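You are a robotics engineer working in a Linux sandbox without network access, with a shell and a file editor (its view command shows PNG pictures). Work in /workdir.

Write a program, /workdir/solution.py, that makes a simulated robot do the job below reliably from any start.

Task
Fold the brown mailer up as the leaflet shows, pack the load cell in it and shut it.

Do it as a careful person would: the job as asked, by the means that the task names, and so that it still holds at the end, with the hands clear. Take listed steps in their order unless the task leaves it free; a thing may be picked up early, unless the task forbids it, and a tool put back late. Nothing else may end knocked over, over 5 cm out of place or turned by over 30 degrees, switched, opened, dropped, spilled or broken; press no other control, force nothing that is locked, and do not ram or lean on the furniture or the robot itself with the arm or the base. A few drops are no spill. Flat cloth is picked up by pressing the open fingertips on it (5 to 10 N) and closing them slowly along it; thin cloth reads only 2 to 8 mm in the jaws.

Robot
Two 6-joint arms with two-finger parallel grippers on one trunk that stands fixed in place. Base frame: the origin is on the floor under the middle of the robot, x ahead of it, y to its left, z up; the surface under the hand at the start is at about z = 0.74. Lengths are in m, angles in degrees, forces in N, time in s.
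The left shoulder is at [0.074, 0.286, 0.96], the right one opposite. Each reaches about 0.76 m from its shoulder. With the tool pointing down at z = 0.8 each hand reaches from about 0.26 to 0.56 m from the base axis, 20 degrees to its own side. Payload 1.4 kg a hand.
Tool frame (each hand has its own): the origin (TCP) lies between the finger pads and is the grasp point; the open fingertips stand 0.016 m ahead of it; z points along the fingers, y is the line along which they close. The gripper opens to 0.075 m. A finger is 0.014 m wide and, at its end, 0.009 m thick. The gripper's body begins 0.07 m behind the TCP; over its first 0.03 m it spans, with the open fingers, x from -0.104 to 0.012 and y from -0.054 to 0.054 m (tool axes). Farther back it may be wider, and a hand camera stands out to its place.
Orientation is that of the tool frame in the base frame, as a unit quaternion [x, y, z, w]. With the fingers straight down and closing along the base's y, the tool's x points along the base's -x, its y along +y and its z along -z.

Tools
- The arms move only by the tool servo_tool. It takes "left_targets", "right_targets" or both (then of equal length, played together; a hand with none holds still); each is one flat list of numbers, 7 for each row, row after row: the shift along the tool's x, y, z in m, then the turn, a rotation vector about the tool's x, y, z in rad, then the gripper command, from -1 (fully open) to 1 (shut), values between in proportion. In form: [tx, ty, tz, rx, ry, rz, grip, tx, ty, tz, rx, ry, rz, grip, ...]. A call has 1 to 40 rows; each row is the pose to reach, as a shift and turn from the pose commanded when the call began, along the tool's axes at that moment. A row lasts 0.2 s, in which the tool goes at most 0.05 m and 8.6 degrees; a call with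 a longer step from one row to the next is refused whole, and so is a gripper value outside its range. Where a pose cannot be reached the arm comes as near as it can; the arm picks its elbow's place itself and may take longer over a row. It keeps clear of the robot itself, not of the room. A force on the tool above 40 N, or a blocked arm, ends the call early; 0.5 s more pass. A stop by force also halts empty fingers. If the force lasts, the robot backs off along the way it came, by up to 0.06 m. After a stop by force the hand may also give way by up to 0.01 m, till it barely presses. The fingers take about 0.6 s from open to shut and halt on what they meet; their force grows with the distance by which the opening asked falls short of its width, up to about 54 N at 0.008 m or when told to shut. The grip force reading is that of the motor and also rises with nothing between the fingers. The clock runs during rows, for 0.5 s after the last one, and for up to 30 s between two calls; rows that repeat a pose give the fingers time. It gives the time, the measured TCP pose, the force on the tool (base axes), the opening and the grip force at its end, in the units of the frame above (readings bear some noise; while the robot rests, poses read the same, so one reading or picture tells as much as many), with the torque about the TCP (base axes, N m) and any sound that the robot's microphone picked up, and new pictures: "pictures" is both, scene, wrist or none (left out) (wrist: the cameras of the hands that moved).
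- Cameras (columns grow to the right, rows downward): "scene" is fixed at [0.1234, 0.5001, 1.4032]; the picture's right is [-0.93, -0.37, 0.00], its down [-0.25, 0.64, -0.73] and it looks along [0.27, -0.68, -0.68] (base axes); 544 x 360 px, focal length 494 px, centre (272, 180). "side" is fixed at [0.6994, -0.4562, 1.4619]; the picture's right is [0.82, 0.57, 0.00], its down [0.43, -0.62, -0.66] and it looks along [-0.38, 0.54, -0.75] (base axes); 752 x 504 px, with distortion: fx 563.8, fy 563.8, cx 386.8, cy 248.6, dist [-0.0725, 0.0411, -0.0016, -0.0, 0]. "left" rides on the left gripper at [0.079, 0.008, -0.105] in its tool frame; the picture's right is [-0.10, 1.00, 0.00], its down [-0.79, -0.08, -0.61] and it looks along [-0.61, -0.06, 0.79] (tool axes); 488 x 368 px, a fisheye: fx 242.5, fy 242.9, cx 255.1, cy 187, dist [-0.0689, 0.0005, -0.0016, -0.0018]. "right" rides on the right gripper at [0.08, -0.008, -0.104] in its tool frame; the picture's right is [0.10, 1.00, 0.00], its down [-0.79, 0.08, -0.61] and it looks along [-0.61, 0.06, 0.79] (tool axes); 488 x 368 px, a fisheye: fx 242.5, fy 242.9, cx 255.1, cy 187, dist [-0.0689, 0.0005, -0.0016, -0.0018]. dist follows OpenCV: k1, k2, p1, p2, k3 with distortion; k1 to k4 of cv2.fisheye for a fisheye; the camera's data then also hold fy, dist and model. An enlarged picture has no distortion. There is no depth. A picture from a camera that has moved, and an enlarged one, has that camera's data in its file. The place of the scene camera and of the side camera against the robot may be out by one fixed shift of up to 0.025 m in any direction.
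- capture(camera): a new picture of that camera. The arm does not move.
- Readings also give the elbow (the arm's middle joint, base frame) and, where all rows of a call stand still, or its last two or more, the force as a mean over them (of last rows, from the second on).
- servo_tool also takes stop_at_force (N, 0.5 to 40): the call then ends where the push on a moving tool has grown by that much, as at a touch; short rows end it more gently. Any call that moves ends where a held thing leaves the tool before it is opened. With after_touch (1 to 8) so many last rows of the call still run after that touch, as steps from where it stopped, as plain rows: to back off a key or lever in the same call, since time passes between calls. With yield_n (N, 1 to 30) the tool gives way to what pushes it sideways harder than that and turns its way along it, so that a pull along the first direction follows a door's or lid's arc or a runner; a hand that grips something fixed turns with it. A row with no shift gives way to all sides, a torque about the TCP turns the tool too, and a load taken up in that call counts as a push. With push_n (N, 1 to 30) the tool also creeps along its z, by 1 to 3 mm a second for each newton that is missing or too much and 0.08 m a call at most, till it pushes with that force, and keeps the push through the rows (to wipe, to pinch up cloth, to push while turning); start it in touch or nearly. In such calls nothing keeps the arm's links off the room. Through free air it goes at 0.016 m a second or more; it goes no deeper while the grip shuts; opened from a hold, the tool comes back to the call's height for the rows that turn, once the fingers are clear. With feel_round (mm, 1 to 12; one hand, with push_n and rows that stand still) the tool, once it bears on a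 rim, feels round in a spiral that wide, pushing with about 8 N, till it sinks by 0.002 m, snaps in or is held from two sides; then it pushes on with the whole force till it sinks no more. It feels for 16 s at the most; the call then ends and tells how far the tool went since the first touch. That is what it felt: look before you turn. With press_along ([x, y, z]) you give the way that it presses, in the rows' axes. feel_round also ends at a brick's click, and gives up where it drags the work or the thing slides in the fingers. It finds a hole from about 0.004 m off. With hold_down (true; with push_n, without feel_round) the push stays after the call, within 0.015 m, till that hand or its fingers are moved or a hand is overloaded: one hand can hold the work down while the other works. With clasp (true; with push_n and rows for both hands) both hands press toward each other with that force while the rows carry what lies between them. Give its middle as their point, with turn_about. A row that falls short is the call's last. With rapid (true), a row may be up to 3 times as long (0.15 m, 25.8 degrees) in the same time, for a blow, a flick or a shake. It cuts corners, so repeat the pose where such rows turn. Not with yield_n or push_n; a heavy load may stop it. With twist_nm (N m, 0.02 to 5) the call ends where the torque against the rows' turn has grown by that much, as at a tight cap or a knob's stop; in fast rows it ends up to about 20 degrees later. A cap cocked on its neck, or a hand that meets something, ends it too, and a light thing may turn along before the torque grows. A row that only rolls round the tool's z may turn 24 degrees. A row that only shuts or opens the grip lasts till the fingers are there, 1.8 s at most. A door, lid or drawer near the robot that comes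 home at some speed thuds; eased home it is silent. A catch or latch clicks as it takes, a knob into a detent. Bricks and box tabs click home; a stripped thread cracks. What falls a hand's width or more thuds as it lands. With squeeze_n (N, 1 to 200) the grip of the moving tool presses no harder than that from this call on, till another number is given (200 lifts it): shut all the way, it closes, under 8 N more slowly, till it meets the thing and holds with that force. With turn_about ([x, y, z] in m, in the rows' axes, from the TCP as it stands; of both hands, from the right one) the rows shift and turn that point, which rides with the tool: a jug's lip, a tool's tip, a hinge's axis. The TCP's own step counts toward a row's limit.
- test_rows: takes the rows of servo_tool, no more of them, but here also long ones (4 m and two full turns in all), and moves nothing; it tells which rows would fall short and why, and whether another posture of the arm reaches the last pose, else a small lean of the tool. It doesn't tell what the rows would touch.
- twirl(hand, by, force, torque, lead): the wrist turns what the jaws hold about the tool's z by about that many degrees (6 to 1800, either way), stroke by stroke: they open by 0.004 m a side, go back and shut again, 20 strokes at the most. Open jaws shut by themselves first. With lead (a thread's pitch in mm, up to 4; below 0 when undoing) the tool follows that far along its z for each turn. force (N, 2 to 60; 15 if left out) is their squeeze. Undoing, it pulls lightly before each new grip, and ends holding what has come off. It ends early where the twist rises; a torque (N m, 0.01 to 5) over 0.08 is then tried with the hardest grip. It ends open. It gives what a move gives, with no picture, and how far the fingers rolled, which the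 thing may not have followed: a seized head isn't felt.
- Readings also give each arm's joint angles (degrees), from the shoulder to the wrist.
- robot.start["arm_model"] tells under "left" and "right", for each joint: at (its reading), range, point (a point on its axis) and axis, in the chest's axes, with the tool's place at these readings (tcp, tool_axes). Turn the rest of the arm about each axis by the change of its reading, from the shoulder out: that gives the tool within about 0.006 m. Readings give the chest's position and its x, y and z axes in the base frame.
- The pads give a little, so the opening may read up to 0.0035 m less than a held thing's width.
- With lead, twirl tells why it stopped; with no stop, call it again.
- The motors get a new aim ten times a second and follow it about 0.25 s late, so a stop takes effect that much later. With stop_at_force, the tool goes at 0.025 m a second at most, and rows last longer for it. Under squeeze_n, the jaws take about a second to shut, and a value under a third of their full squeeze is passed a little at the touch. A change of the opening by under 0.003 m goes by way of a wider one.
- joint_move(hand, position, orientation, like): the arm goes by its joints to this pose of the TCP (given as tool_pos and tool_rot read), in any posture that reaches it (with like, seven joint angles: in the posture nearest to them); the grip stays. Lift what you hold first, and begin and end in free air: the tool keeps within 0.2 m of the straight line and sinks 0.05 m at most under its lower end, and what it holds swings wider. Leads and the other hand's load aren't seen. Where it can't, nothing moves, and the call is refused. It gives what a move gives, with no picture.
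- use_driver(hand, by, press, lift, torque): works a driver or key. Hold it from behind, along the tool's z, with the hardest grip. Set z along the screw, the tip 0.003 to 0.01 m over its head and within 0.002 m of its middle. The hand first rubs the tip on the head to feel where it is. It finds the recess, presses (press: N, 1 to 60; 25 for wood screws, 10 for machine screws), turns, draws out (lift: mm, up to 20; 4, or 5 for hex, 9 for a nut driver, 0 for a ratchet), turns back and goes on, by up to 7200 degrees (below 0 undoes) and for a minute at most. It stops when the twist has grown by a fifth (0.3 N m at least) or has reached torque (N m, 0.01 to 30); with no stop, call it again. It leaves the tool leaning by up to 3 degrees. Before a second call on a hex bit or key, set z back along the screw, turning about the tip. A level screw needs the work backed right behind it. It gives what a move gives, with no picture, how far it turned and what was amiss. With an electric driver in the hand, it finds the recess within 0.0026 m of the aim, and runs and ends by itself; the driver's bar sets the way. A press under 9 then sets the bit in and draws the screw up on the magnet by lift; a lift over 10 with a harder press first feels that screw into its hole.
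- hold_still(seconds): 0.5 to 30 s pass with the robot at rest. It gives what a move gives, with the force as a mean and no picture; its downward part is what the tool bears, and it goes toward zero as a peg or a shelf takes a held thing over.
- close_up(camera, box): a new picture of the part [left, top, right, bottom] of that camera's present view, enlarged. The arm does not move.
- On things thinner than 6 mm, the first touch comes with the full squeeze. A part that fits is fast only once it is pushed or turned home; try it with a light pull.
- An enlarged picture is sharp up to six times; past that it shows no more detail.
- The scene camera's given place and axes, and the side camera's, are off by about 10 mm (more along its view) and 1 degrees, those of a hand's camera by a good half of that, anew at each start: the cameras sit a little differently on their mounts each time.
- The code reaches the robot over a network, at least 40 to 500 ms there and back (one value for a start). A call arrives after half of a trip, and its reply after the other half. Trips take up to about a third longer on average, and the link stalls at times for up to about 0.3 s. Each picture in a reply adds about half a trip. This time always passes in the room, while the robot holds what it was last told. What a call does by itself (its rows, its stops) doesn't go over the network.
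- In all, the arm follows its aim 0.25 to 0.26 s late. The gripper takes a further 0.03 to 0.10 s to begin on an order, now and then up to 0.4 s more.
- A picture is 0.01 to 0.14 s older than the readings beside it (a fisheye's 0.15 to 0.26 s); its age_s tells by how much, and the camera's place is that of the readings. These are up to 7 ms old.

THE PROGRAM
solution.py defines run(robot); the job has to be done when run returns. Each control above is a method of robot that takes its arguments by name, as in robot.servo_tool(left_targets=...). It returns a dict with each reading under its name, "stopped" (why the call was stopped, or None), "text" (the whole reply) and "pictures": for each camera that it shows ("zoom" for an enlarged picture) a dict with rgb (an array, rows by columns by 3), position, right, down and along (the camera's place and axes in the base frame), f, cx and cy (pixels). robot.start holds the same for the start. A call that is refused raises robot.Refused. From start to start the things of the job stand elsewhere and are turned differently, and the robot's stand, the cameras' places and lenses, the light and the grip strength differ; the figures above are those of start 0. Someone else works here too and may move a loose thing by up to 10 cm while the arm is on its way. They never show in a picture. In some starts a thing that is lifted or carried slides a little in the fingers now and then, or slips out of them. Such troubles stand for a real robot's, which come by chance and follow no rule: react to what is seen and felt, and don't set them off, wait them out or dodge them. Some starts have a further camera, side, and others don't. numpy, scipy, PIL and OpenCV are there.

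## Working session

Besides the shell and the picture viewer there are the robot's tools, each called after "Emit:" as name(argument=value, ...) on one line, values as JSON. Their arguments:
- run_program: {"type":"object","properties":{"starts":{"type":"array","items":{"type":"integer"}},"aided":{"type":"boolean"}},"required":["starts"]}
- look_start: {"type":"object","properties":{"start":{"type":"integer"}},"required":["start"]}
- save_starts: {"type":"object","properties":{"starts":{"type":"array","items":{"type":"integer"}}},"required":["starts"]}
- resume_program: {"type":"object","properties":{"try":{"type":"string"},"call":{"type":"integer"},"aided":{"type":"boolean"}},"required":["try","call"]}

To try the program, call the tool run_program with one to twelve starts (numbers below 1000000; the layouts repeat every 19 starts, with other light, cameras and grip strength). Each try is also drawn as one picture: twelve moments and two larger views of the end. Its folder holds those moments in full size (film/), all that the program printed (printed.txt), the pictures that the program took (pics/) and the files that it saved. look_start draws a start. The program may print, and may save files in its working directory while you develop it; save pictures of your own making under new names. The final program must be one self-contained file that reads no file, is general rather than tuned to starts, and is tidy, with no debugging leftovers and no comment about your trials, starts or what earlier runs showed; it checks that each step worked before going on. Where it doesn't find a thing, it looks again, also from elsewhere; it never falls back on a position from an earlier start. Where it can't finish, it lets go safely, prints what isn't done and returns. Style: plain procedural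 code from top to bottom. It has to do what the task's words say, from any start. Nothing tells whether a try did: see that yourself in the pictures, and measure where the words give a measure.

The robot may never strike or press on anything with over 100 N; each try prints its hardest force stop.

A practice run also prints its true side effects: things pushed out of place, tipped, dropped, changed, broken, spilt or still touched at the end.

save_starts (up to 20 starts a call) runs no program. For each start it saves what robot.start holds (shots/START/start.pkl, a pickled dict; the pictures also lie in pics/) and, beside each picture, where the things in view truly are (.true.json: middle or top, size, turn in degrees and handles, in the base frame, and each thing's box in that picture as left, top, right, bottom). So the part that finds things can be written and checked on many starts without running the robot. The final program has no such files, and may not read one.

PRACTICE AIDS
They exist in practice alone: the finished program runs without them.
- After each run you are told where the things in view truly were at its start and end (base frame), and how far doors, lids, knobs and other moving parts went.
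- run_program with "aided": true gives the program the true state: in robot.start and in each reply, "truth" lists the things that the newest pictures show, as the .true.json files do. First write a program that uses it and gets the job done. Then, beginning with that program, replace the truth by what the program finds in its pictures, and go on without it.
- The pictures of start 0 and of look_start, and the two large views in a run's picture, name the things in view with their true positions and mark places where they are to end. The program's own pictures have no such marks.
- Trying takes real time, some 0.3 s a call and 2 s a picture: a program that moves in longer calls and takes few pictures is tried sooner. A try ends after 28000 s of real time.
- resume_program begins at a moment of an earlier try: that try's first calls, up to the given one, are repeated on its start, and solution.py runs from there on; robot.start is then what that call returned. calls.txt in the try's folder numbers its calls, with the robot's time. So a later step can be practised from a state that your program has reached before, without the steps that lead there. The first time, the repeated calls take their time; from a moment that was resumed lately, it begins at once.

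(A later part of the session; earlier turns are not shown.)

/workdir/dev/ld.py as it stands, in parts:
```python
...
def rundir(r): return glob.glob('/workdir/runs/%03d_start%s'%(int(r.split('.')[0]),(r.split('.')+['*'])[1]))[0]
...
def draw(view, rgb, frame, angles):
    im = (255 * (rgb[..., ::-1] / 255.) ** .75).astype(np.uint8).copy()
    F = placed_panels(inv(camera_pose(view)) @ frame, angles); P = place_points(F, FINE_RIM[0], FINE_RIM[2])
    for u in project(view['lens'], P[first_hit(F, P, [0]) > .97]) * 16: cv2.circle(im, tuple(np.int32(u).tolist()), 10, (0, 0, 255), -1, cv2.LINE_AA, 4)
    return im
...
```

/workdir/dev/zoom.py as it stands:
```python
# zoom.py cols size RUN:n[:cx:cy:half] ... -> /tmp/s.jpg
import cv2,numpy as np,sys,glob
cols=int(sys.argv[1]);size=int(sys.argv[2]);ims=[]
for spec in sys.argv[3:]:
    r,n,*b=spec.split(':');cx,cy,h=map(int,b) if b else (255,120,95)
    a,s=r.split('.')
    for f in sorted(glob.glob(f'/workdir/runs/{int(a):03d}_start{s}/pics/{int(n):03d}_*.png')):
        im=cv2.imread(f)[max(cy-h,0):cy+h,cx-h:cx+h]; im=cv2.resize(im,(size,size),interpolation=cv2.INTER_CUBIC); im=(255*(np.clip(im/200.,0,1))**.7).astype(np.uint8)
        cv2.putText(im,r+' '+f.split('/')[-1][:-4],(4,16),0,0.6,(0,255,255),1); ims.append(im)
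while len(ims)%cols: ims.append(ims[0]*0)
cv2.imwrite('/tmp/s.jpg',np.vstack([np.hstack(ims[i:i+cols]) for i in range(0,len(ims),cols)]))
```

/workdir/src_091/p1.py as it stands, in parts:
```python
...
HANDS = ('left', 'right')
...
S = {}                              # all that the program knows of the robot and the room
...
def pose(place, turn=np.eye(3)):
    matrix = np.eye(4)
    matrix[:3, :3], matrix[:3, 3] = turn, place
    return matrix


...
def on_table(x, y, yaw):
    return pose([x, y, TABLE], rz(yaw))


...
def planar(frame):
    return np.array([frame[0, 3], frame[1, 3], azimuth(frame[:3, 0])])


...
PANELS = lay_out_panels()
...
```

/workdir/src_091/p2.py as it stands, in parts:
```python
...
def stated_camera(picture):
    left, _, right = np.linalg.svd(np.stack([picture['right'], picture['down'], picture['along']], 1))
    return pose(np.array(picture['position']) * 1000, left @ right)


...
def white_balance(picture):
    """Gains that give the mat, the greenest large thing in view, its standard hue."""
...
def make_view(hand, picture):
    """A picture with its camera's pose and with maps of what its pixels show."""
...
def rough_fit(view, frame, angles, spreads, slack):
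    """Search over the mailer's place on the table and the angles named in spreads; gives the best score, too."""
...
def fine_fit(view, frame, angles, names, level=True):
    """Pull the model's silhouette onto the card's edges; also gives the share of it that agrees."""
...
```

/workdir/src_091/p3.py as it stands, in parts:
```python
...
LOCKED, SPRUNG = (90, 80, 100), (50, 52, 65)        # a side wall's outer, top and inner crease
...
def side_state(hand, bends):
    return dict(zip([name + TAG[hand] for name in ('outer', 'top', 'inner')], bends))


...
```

```bash
cd /workdir && cat src/p2.py | sed -n 1,215p; cat runs/091_start61/pics/336_left.json
```

```text
# ---------------------------------------------------------------- pictures

MAT_HUE = np.array([-0.17, 0, -0.13])       # log of the mat's colour over its green, after white balance
GRID_STEP = 4
GRID = np.mgrid[100:900:GRID_STEP, -500:600:GRID_STEP].transpose(1, 2, 0).astype(float)


def stated_camera(picture):
    left, _, right = np.linalg.svd(np.stack([picture['right'], picture['down'], picture['along']], 1))
    return pose(np.array(picture['position']) * 1000, left @ right)


def project(lens, points):
    """The fisheye's pixels for points given in its own frame."""
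    off = np.hypot(points[..., 0], points[..., 1]) + 1e-9
    angle = np.minimum(np.arctan2(off, points[..., 2]), 1.4)
    scale = angle * np.polyval([*lens['dist'][::-1], 1], angle ** 2) / off
    return points[..., :2] * scale[..., None] * [lens['f'], lens['fy']] + [lens['cx'] - 0.5, lens['cy'] - 0.5]


def sample(image, pixels):
    flat = pixels.reshape(-1, pixels.shape[-2], 2).astype(np.float32)
    return cv2.remap(image, flat[..., 0], flat[..., 1], cv2.INTER_LINEAR).reshape(
        *pixels.shape[:-1], *image.shape[2:])


def white_balance(picture):
    """Gains that give the mat, the greenest large thing in view, its standard hue."""
    pixels = cv2.GaussianBlur(picture['rgb'].astype(np.float32), (0, 0), 2).reshape(-1, 3)
    pixels = pixels[pixels[:, 1] > 0.6 * np.percentile(pixels[:, 1], 75)]
    hue = np.log((pixels + 1) / (pixels[:, 1:2] + 1))
    mat = hue[:, 0] < np.percentile(hue[:, 0], 12)
    for _ in range(3):
        mat = norm(hue - np.median(hue[mat], 0), axis=1) < 0.07
    return np.exp(MAT_HUE - np.median(hue[mat], 0)).astype(np.float32)


def hidden_by_hands(hand, picture):
    """The pixels of this hand's picture that its own fingers and the other hand cover."""
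    camera = inv(tool_pose(hand) @ S['mounts'][hand])
    mask = np.zeros(picture['rgb'].shape[:2], np.uint8)
    for owner, count in ((hand, 13), (OTHER[hand], None)):
        for corners in apply(camera, hand_corners(tool_pose(owner), opening(owner)))[:count]:
            if corners[:, 2].min() > 5:
                points = (corners[:, None] + corners).reshape(-1, 3)
                cv2.fillConvexPoly(mask, cv2.convexHull(np.int32(project(picture, points))), 1)
    return mask > 0


def make_view(hand, picture):
    """A picture with its camera's pose and with maps of what its pixels show."""
    rgb = cv2.GaussianBlur(picture['rgb'] * S['gains'][hand], (0, 0), 0.7)
    red, green, blue = cv2.GaussianBlur(rgb, (0, 0), 0.8).transpose(2, 0, 1) + 2
    u, w = np.log(red / green), np.log(blue / green)
    mat = (u < -0.07) & (w > -0.4) & (w < 0.05) & (green > 35)
    level = np.median(green[mat]) if mat.sum() > 2000 else 120
    card = (u - 0.35 * w > 0.17) & (u < 0.42) & (w > -0.65) & (green > 0.25 * level)
    dark = (green < 0.5 * level) & ~card & (u > -0.13) | (green < 0.25 * level)
    dark |= hidden_by_hands(hand, picture) & ~card & (u > -0.13)
    mat &= ~dark
    shade = np.log(cv2.GaussianBlur(rgb.mean(2), (0, 0), 1.2) + 5)
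    evidence = np.select([card, mat, dark], [1, -1, 0], -0.5).astype(np.float32)
    return {
        'hand': hand, 'joints': inverse(hand, reading(hand))[0], 'grey': rgb.mean(2),
        'shade': np.float32(np.log(rgb.mean(2) + 10)),
        'lens': {name: picture[name] for name in ('f', 'fy', 'cx', 'cy', 'dist')},
        'card': np.float32(card), 'mat': np.float32(mat), 'open': np.float32(~dark),
        'tape': np.float32((w < -0.55) & (u > -0.1) & (u < 0.3) & (green > 0.7 * level)),
        'metal': np.float32((abs(u - 0.02) < 0.09) & (w > -0.14) & (green > 0.7 * level)),
        'backdrop': rgb[..., 1] - 0.82 * rgb[..., 0], 'level': level,
        'evidence': evidence, 'small': cv2.resize(evidence, None, fx=0.5, fy=0.5, interpolation=cv2.INTER_AREA),
        'slope': np.dstack(np.gradient(shade)[::-1]).astype(np.float32)}


def camera_pose(view):
    hand = view['hand']
    return forward(hand, view['joints'] + S['offsets'][hand]) @ S['mounts'][hand]


def from_above(views, layer, height=0, grid=GRID):
    """A layer of these views, as a map on a level plane; and how many of the views see each place."""
    points = np.dstack([grid, np.full(grid.shape[:2], TABLE + height)])
    total, seen = np.zeros((2, *grid.shape[:2]), np.float32)
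    for view in views:
        pixels = project(view['lens'], apply(inv(camera_pose(view)), points))
        total += sample(view[layer] * view['open'], pixels)
        seen += sample(view['open'], pixels)
    return total / np.maximum(seen, 1), seen


def find_blank(view):
    """The rough pose of the flat blank, wherever it lies on the mat, and the share of it that shows as card."""
    evidence, _ = from_above([view], 'evidence')
    area = S['area']
    on_mat = ((GRID > [area['near'], area['tape']]) & (GRID < [area['far'], area['left']])).all(2)
    outlines = [outline for _, _, _, outline in PANELS.values()]
    best = (-np.inf, None)
    for yaw in range(0, 360, 6):
        shape = np.zeros((121, 121), np.float32)
        for outline in outlines:
            corners = (outline @ rz(yaw)[:2, :2].T)[:, ::-1] / GRID_STEP + 60
            cv2.fillPoly(shape, [np.int32(corners * 8)], 1, shift=3)
        fringe = cv2.dilate(shape, np.ones((7, 7))) - shape
        score = cv2.filter2D(evidence, -1, (shape - 0.3 * fringe) / shape.sum(), borderType=cv2.BORDER_CONSTANT)
        spot = np.unravel_index((score * on_mat).argmax(), score.shape)
        if score[spot] > best[0]:
            best = (score[spot], on_table(*GRID[spot], yaw))
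    return best[1], best[0]


def find_work_area(views):
    """The bounds of the free mat: near and left edges, the leaflet's foot, and the tape on the right."""
    (mat, seen), (tape, _), (card, _) = (from_above(views, layer) for layer in ('mat', 'tape', 'card'))
    xs, ys = GRID[:, 0, 0], GRID[0, :, 1]
    beside_mat = cv2.blur(mat, (13, 1)) > 0.4
    stripe = cv2.blur((tape * beside_mat).sum(0, keepdims=True), (5, 1))[0]
    if stripe.max() < 6:
        return None
    tape_y = ys[stripe.argmax()]
    free = (mat > 0.5) & (ys > tape_y)
    free = cv2.morphologyEx(np.uint8(free), cv2.MORPH_OPEN, np.ones((3, 3))) > 0
    columns, rows = free[:, free.sum(0) > 10].T, free[free.sum(1) > 10]
    near = np.percentile([xs[column][0] for column in columns], 25)
    left = np.percentile([ys[row][-1] for row in rows], 75)
    inside = (seen > 0.9) & (ys > tape_y + 20) & (ys < left - 20)
    leaflet = (inside * (1 - mat - card)).sum(1) > 0.4 * inside.sum(1)
    return {'tape': tape_y, 'near': near, 'left': left, 'far': min(xs[leaflet & (xs > near + 300)], default=xs[-1])}


def round_edges(view, grid, height):
    """For each place of a 1 mm grid, how much of a circle as wide as the cell this view shows around it."""
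    shade, _ = from_above([{**view, 'open': np.ones_like(view['open'])}], 'shade', height, grid)
    along_x, along_y = np.gradient(cv2.GaussianBlur(shade, (0, 0), 0.8))
    edges = (along_x + 1j * along_y) ** 2 / (along_x ** 2 + along_y ** 2 + 0.02 ** 2)
    x, y = np.mgrid[-40:41, -40:41]
    circle = np.exp(-0.5 * (np.hypot(x, y) - CELL_RADIUS) ** 2)
    circle = circle / circle.sum() * np.exp(2j * np.arctan2(y, x))
    return sum(cv2.filter2D(np.float32(part(edges)), -1, np.float32(part(circle))) for part in (np.real, np.imag))


def find_disc(views, grid, height):
    """The place on the grid that looks most like the cell's bright round top, and how much it does."""
    step = grid[1, 0, 0] - grid[0, 0, 0]
    metal, _ = from_above(views, 'metal', height, grid)
    half = int(40 / step)
    radius = np.hypot(*np.mgrid[-half:half + 1, -half:half + 1]) * step
    disc, ring = radius < CELL_RADIUS, (radius >= CELL_RADIUS) & (radius < 38)
    score = cv2.filter2D(metal, -1, np.float32(disc / disc.sum() - ring / ring.sum()))
    if step < 2:
        score = 0.4 * score + round_edges(views[0], grid, height)
    grid, score = grid[half:-half, half:-half], score[half:-half, half:-half]
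    spot = np.unravel_index(score.argmax(), score.shape)
    return grid[spot], score[spot]


# ---------------------------------------------------------------- fitting the model to a picture

def overlap(view, frames):
    """How much card, less how much mat, the picture shows within the model's silhouette."""
    places, _, owners = COARSE_RIM
    pixels = project(view['lens'], place_points(frames, places, owners))
    shape = np.zeros(view['small'].shape, np.uint8)
    for outline in np.split(np.int32(pixels * 4), np.flatnonzero(np.diff(owners)) + 1):
        cv2.fillPoly(shape, [outline], 1, shift=3)
    return 4 * float((view['small'] * shape).sum())


def edge_support(view, frames):
    """The length of the model's visible edges that the picture bears out, less the rest."""
    places, steps, owners = COARSE_RIM
    points = place_points(frames, places, owners)
    visible = first_hit(frames, points, [0]) > 1 - 4 / norm(points, axis=1)
    pixels = project(view['lens'], points)
    along = project(view['lens'], place_points(frames, places + steps, owners)) - pixels
    across = unit(along[:, ::-1] * [1, -1])
    beside = pixels[:, None] + np.array([-1.5, 0, 1.5])[:, None] * across[:, None]
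    contrast = abs((sample(view['slope'], beside) * across[:, None]).sum(2)).max(1)
    weight = visible * sample(view['open'], beside).min(1) * norm(along, axis=1)
    return float(weight @ (np.minimum(contrast / 0.04, 1) - 0.4))


def rough_fit(view, frame, angles, spreads, slack):
    """Search over the mailer's place on the table and the angles named in spreads; gives the best score, too."""
    camera, names = inv(camera_pose(view)), list(spreads)
    start = np.r_[planar(frame), [angles.get(name, 0) for name in names]]
    spread = np.r_[slack, slack, slack / 3, list(spreads.values())]

    def score(v, edges):
        frames = placed_panels(camera @ on_table(*v[:3]), {**angles, **dict(zip(names, v[3:]))})
        total = overlap(view, frames) - 40 * (((v - start) / spread) ** 2).sum()
        return total + 6 * edge_support(view, frames) if edges else total

    def best_of(v, changes, edges):
        return max((v + change for change in changes), key=lambda trial: score(trial, edges))

    axes = np.eye(len(start))
    bends = dict(zip(names, axes[3:]))
    shears = [(bends[PANELS[name][0]] - bends[name], spreads[name]) for name in names if PANELS[name][0] in names]
    shifts = product(*[np.linspace(-1, 1, 7) * 2.5 * slack] * 2, np.linspace(-1, 1, 5) * 0.7 * slack)
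    v = best_of(start, [np.array(shift) @ axes[:3] for shift in shifts], False)
    for step, edges in ((10, False), (5, False), (2.5, False), (2, True), (1, True)):
        for _ in range(2):
            for axis in axes[:3] * [[1], [1], [0.5]]:
                v = best_of(v, np.outer([0, -step, step], axis), edges)
        for axis, width in list(zip(axes[3:], spread[3:])) + shears:
            nearby = np.array([0, -2, -1, 1, 2]) * step
            trials = (start - v) @ unit(axis) / norm(axis) + np.arange(-2.5 * width, 2.5 * width + 1, 5)
            v = best_of(v, np.outer(np.r_[nearby, trials] if step in (10, 2) else nearby, axis), edges)
    return score(v, True), on_table(*v[:3]), {**angles, **dict(zip(names, v[3:]))}


def silhouette(view, frames):
    """The rim points that stand against the backdrop, with their panels, pixels and outward normals."""
    places, steps, owners = FINE_RIM
    turns = frames[owners, :3, :3]
{"position": [0.3498, 0.2488, 1.0106], "right": [0.9288, 0.3507, 0.1204], "down": [0.1387, -0.6297, 0.7644], "along": [0.3439, -0.6932, -0.6334], "f": 242.5, "cx": 255.1, "cy": 187.0, "fy": 242.9, "dist": [-0.0689, 0.0005, -0.0016, -0.0018], "model": "fisheye", "age_s": 0.167}
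```

```bash
cd /workdir && cat > dev/pf.py <<'EOF'
# pf.py RUN.START x y yaw n:state ... fit the program's own pictures with the stated camera; state letters: L/R locked, l/r raised
exec(open('/workdir/dev/ld.py').read())
import json
def pic_of(r,n):
    f=glob.glob(rundir(r)+'/pics/%03d_*.png'%n);f=[x for x in f if 'left' in x or 'right' in x]
    return {x.split('_')[-1][:-4]:{**json.load(open(x[:-3]+'json')),'rgb':cv2.imread(x)[...,::-1].copy()} for x in f}
r=sys.argv[1];S.update(gains={h:white_balance(p) for h,p in pic_of(r,0).items()})
hidden_by_hands=lambda h,p:np.zeros(p['rgb'].shape[:2],bool)
inverse=lambda *a:(0,0);reading=lambda h:0
camera_pose=lambda v:v['cam']
frame=on_table(*map(float,sys.argv[2:5]));ims=[]
for spec in sys.argv[5:]:
    n,st,f=spec.split(':');(h,p),=pic_of(r,int(n)).items();v=make_view(h,p);v['cam']=stated_camera(p)
    A=dict.fromkeys(PANELS,0);A.update(front=float(f),back=78,frontearL=86,frontearR=85,backearL=86,backearR=85,outerR=40,topR=7)
    for c,hand in zip('LR',HANDS):
        if c in st: A.update(side_state(hand,LOCKED))
    sp={'front':10,'back':10,'lid':4,'flap':5,'wingL':4,'wingR':4,'outerR':5,'outerL':5}
    best=None
    for dz in (-10,0,10):
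        v['cam']=pose([0,0,dz])@stated_camera(p)
        sc,fr,B=rough_fit(v,frame,A,sp,25);fr,B,q=fine_fit(v,fr,B,list(sp))
        if best is None or q>best[0]: best=(q,fr,B,v['cam'])
    q,fr,B,v['cam']=best
    print(n,h,planar(fr),'q%.2f'%q,*['%s=%.0f'%(k,B[k]) for k in ('front','back','lid','outerL','outerR')])
    ims.append(cv2.resize(draw(v,p['rgb'],fr,B)[20:240,145:365],(400,400)))
while len(ims)%4: ims.append(ims[0]*0)
cv2.imwrite('/tmp/s.jpg',np.vstack([np.hstack(ims[i:i+4]) for i in range(0,len(ims),4)]))
EOF
python3 dev/pf.py 91.61 416 120 -89 285:-:88 336:L:60 339:L:60 347:L:88 356:L:88 369:L:88 405:LR:80 408:LR:80 448:LR:85 482:LR:85
```

```text
285 left [427. 116. -92.] q0.87 front=86 back=70 lid=-4 outerL=-0 outerR=41
336 left [424. 114. -91.] q0.82 front=62 back=78 lid=2 outerL=92 outerR=40
339 right [436.  94. -96.] q0.85 front=56 back=79 lid=1 outerL=98 outerR=42
347 left [429. 120. -92.] q0.86 front=87 back=79 lid=1 outerL=92 outerR=37
356 left [429. 120. -92.] q0.86 front=83 back=80 lid=-2 outerL=94 outerR=39
369 right [440.  94. -95.] q0.83 front=91 back=76 lid=2 outerL=95 outerR=41
405 right [436.  99. -97.] q0.86 front=86 back=77 lid=4 outerL=97 outerR=89
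408 left [429. 119. -93.] q0.88 front=85 back=79 lid=3 outerL=93 outerR=90
448 right [431. 104. -97.] q0.82 front=88 back=81 lid=0 outerL=96 outerR=92
482 left [422. 124. -93.] q0.83 front=86 back=81 lid=1 outerL=91 outerR=90
```

View /tmp/s.jpg

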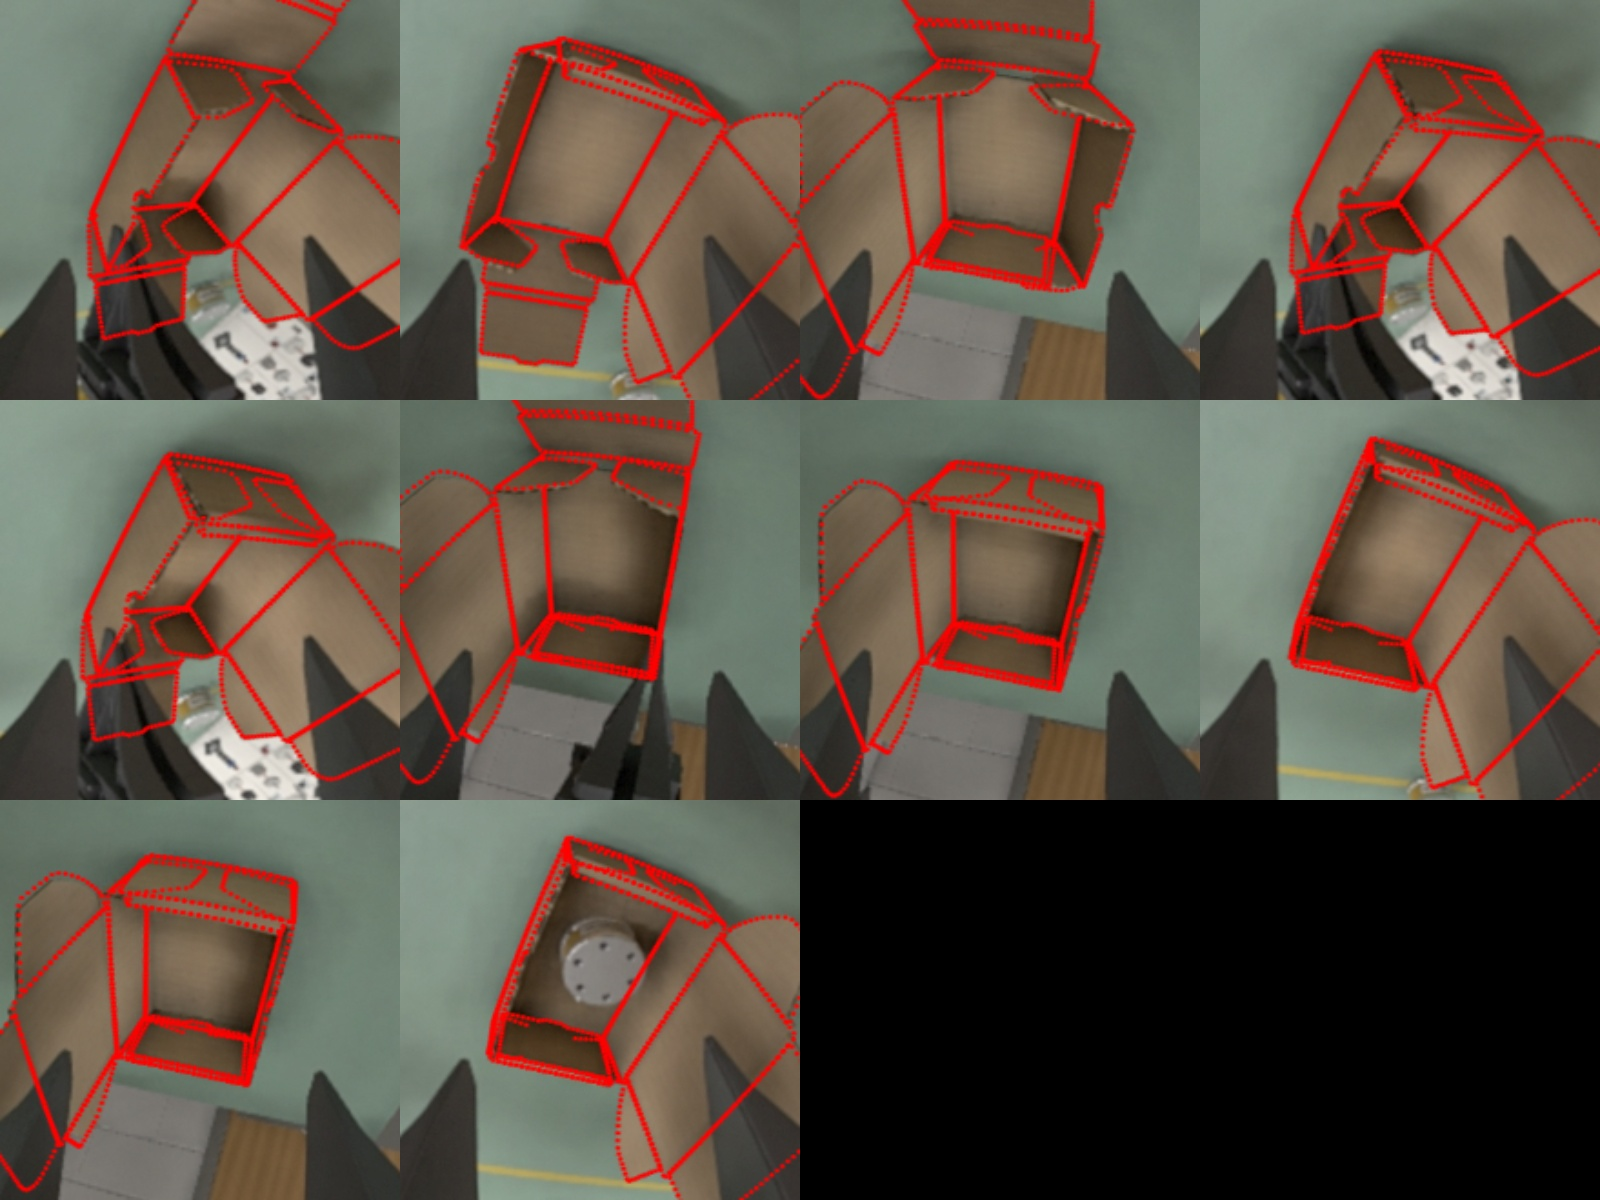

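```bash
cd /workdir && for d in runs/090_* runs/089_start32 runs/089_start38; do echo "# $d"; sed -n '/^== 9/,$p' $d/out.txt | grep -E "look|click|>>|^==|DONE|FAIL" | sed -E 's/\[[^]]*\]//g; s/ q .*//; s/heard //' | awk '{s=""; for(i=1;i<=NF;i++){ if($i ~ /^(back|topL|topR)=/) s=s" "$i}; if($2=="look") printf "%s%s%s | ", $1,$3,s; else if($1=="!") printf "%s CLICK | ", $2; else printf "%s %s %s| ",$1,$2,$3}'; echo; done; grep -l "back=7[3-9]" runs/08*/out.txt | wc -l; for d in runs/07[5-9]* runs/08*; do x=$(grep -E "look" $d/out.txt 2>/dev/null | tail -1 | grep -oE "back=[0-9]+/[-0-9]+"); y=$(grep -cE "^DONE" $d/out.txt 2>/dev/null); echo -n "${d#runs/}:$x:$y "; done | sed 's/_start/./g; s/back=//g'
```

```text
# runs/090_start49
== 9 roll| 227r back=66/67 | 237l back=69/67 | 262l back=69/67 topL=50/55 | 264l back=70/67 | 286r back=70/67 topL=82/71 | 296 CLICK | 307l back=86/-99 topL=80/80 | 310l back=87/87 | 318r back=87/87 | 337r back=87/87 topR=52/-99 | 339r back=87/86 | 359 CLICK | 365r back=88/86 topR=80/80 | 371r back=87/86 | == 10 pack| 373r back=87/86 | 387r back=88/86 | == 11 shut| 392l back=88/86 | 399r back=88/86 | 419l back=87/86 | 440l back=88/85 | 443l back=92/92 | >> 474 Trying| 483l back=92/92 | 486l back=93/92 | 491r back=93/92 | 503l back=85/82 | 506l back=86/82 | 538l back=92/91 | >> 538 Trying| 545l back=93/91 | 548l back=93/91 | 553r back=92/91 | 568l back=84/90 | >> 575 Trying| 586l back=88/86 | 591r back=86/86 | 604l back=81/79 | 607l back=85/79 | 645l back=88/82 | >> 645 Trying| 656l back=86/82 | 663l back=86/82 | 668r back=84/82 | 680l back=86/79 | 687l back=85/78 | 719l back=90/79 | >> 719 Trying| 
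# runs/090_start51
== 9 roll| 255r back=69/69 | 265l back=70/69 | 290l back=71/68 topL=51/54 | 292l back=71/68 | 311r back=69/68 topL=82/71 | 323 CLICK | 332l back=87/-99 topL=75/79 | 335l back=87/86 | 343r back=86/86 | 359r back=87/86 topR=47/-99 | 361r back=86/86 | 387l back=86/86 topR=80/78 | 393 CLICK | 402r back=87/-99 topR=80/80 | 405r back=87/88 | == 10 pack| 407r back=88/88 | 421r back=87/88 | == 11 shut| 426l back=89/88 | 433r back=88/87 | 454l back=88/87 | 475l back=86/86 | 478l back=93/92 | 514l back=92/92 | == 12 square| 516l back=92/92 | DONE t 1067.3| 
# runs/090_start53
== 9 roll| 206r back=66/65 | 216l back=66/65 | 241l back=64/66 topL=83/70 | 243l back=64/66 | 265r back=64/66 topL=83/71 | 274 CLICK | 283l back=86/-99 topL=80/81 | 286l back=85/86 | 294r back=84/86 | 313r back=86/86 topR=84/70 | 315r back=86/86 | 338l back=85/86 topR=80/76 | 346 CLICK | 355r back=86/-99 topR=80/79 | 358r back=86/87 | == 10 pack| 360r back=87/87 | 374r back=86/87 | == 11 shut| 379l back=87/87 | 386r back=87/87 | 406l back=86/86 | 428l back=85/85 | 431l back=92/92 | 467l back=92/92 | == 12 square| 469l back=92/92 | DONE t 1012.6| 
# runs/089_start32
== 9 roll| 220r back=63/65 | 230l back=66/65 | 255l back=66/66 topL=86/70 | 257l back=67/66 | 267r back=66/66 | 269r back=67/66 | 279l back=68/66 | 298r back=69/66 topL=79/2 | >> 304 Trying| 315r back=80/79 topL=42/-99 | 322l back=79/77 topL=42/14 | 337r back=82/81 topL=83/-8 | >> 343 Trying| 354r back=81/79 topL=41/-99 | 362l back=79/76 | 384r back=72/70 topL=83/52 | 414l back=83/-99 topL=78/60 | 417l back=81/79 topL=78/60 | 424r back=77/76 topL=78/60 | 441l back=77/76 topL=85/60 topR=81/71 | 451 CLICK | 460r back=86/-99 topL=85/60 topR=80/79 | 463r back=87/87 topL=85/60 | == 10 pack| 465r back=89/87 topL=85/60 | 479r back=87/86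 topL=85/60 | == 11 shut| 484l back=88/86 topL=85/60 | 491r back=87/84 topL=85/59 | 512l back=86/84 topL=85/59 | 534l back=85/81 topL=85/59 | 538l back=95/92 topL=85/44 | 591l back=92/92 topL=85/42 | == 12 square| 593l back=92/92 topL=85/42 | DONE t 1330.3| 
# runs/089_start38
== 9 roll| 233r back=67/68 | 243l back=69/69 | 265l back=70/68 topL=48/54 | 267l back=70/68 | >> 286 Trying| 294r back=69/69 topL=57/-99 | 302l back=70/69 topL=55/10 | 319r back=74/76 topL=83/51 | >> 325 Trying| 336r back=79/78 topL=3/-99 | 345l back=76/75 | 362r back=74/74 topL=83/21 | >> 368 Trying| 379r back=82/78 topL=4/-99 | 387l back=78/76 | 410r back=78/74 topL=83/21 | >> 416 Trying| 427r back=80/79 topL=1/-99 | 434l back=78/76 | 457r back=75/75 topL=83/21 | >> 463 Trying| FAILED 9 | 
45
075.0::0 075.10::0 075.12::0 075.3::0 075.5:9/0:0 075.7::0 076.0:82/82:0 076.10:83/82:0 076.12:82/82:0 076.5:83/83:0 076.7:82/82:0 077.5::0 078.0:71/71:0 078.10:65/64:0 078.12:56/57:0 078.5:65/66:0 079.0:87/88:0 079.1::0 079.10:90/86:0 079.12::0 079.14::0 079.3:79/79:0 079.5:86/87:0 079.7:89/89:0 080.14:: 081.11::0 081.13::0 081.14::0 081.15::0 081.16:88/87:0 081.17::0 081.18::0 081.2::0 081.4::0 081.6:89/89:0 081.8::0 081.9::0 082.18::0 083.18::1 084.13::0 084.14::0 084.15::0 084.17::0 084.18::0 084.2::0 084.4::0 084.6::0 084.8::0 084.9::0 085.16::0 086.11:92/-99:0 086.13:93/92:0 086.15:93/91:0 086.16:85/85:0 086.17:86/84:0 086.18:92/92:0 086.2:93/92:0 086.4:92/92:0 086.8:91/92:0 086.9::0 087.0:91/92:1 087.1:91/92:1 087.10:89/-99:0 087.12:91/92:1 087.13:92/92:1 087.14::0 087.17:79/78:0 087.3:91/92:0 087.5:88/-99:0 087.6:91/-99:1 087.7:92/-99:1 087.9:78/92:0 088.14::0 088.17:84/85:0 088.20:74/72:0 088.21:93/92:1 088.22:90/79:0 088.23:92/92:1 088.24:92/-99:1 088.26:93/-99:1 088.27:92/92:1 088.28:89/90:0 088.29:92/92:1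 088.31:91/91:1 089.30:93/91:0 089.32:92/92:1 089.33:87/88:1 089.34:82/78:0 089.35:92/92:1 089.36:92/92:1 089.37:92/92:1 089.38:75/75:0 089.39:91/92:1 089.41:92/92:1 089.44:92/92:1 089.47:92/92:1 
```

```bash
cd /workdir && python3 dev/pf.py 91.66 400 250 -89 273:-:88 310:L:75 324:L:88 360:LR:85 364:LR:85 403:LR:85 448:LR:85 472:LR:85 2>&1 | tail -8; python3 dev/pf.py 91.62 415 100 -89 257:-:88 300:L:60 312:L:88 335:LR:85 358:LR:85 2>&1 | tail -5;  python3 dev/zoom.py 4 400 91.61:489 91.61:510 91.61:531 91.61:534 91.66:480 91.66:499 91.66:521 91.66:524 91.62:365 91.62:386 91.62:408 91.62:411 91.66:563 91.62:445 91.66:472 91.62:358
```

```text
273 left [414. 138. -89.] q0.48 front=87 back=103 lid=-1 outerL=0 outerR=39
310 left [ 450.  156. -123.] q0.14 front=83 back=80 lid=-3 outerL=94 outerR=47
324 right [ 475.  156. -110.] q0.06 front=88 back=38 lid=-3 outerL=93 outerR=20
360 right [494. 168. -91.] q0.17 front=105 back=65 lid=-0 outerL=92 outerR=92
364 left [365. 292. -88.] q0.00 front=85 back=80 lid=0 outerL=90 outerR=90
403 right [500. 185. -88.] q0.16 front=102 back=67 lid=-1 outerL=89 outerR=92
448 right [320. 290. -87.] q0.59 front=85 back=103 lid=1 outerL=90 outerR=88
472 left [395. 308. -89.] q0.00 front=85 back=80 lid=0 outerL=90 outerR=90
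257 left [415. 222. -86.] q0.62 front=74 back=65 lid=3 outerL=2 outerR=43
300 left [408. 219. -85.] q0.85 front=63 back=81 lid=3 outerL=88 outerR=40
312 right [417. 218. -86.] q0.69 front=90 back=83 lid=2 outerL=94 outerR=35
335 right [418. 221. -86.] q0.57 front=95 back=85 lid=-1 outerL=89 outerR=85
358 left [420. 213. -85.] q0.80 front=88 back=84 lid=-1 outerL=78 outerR=96
```

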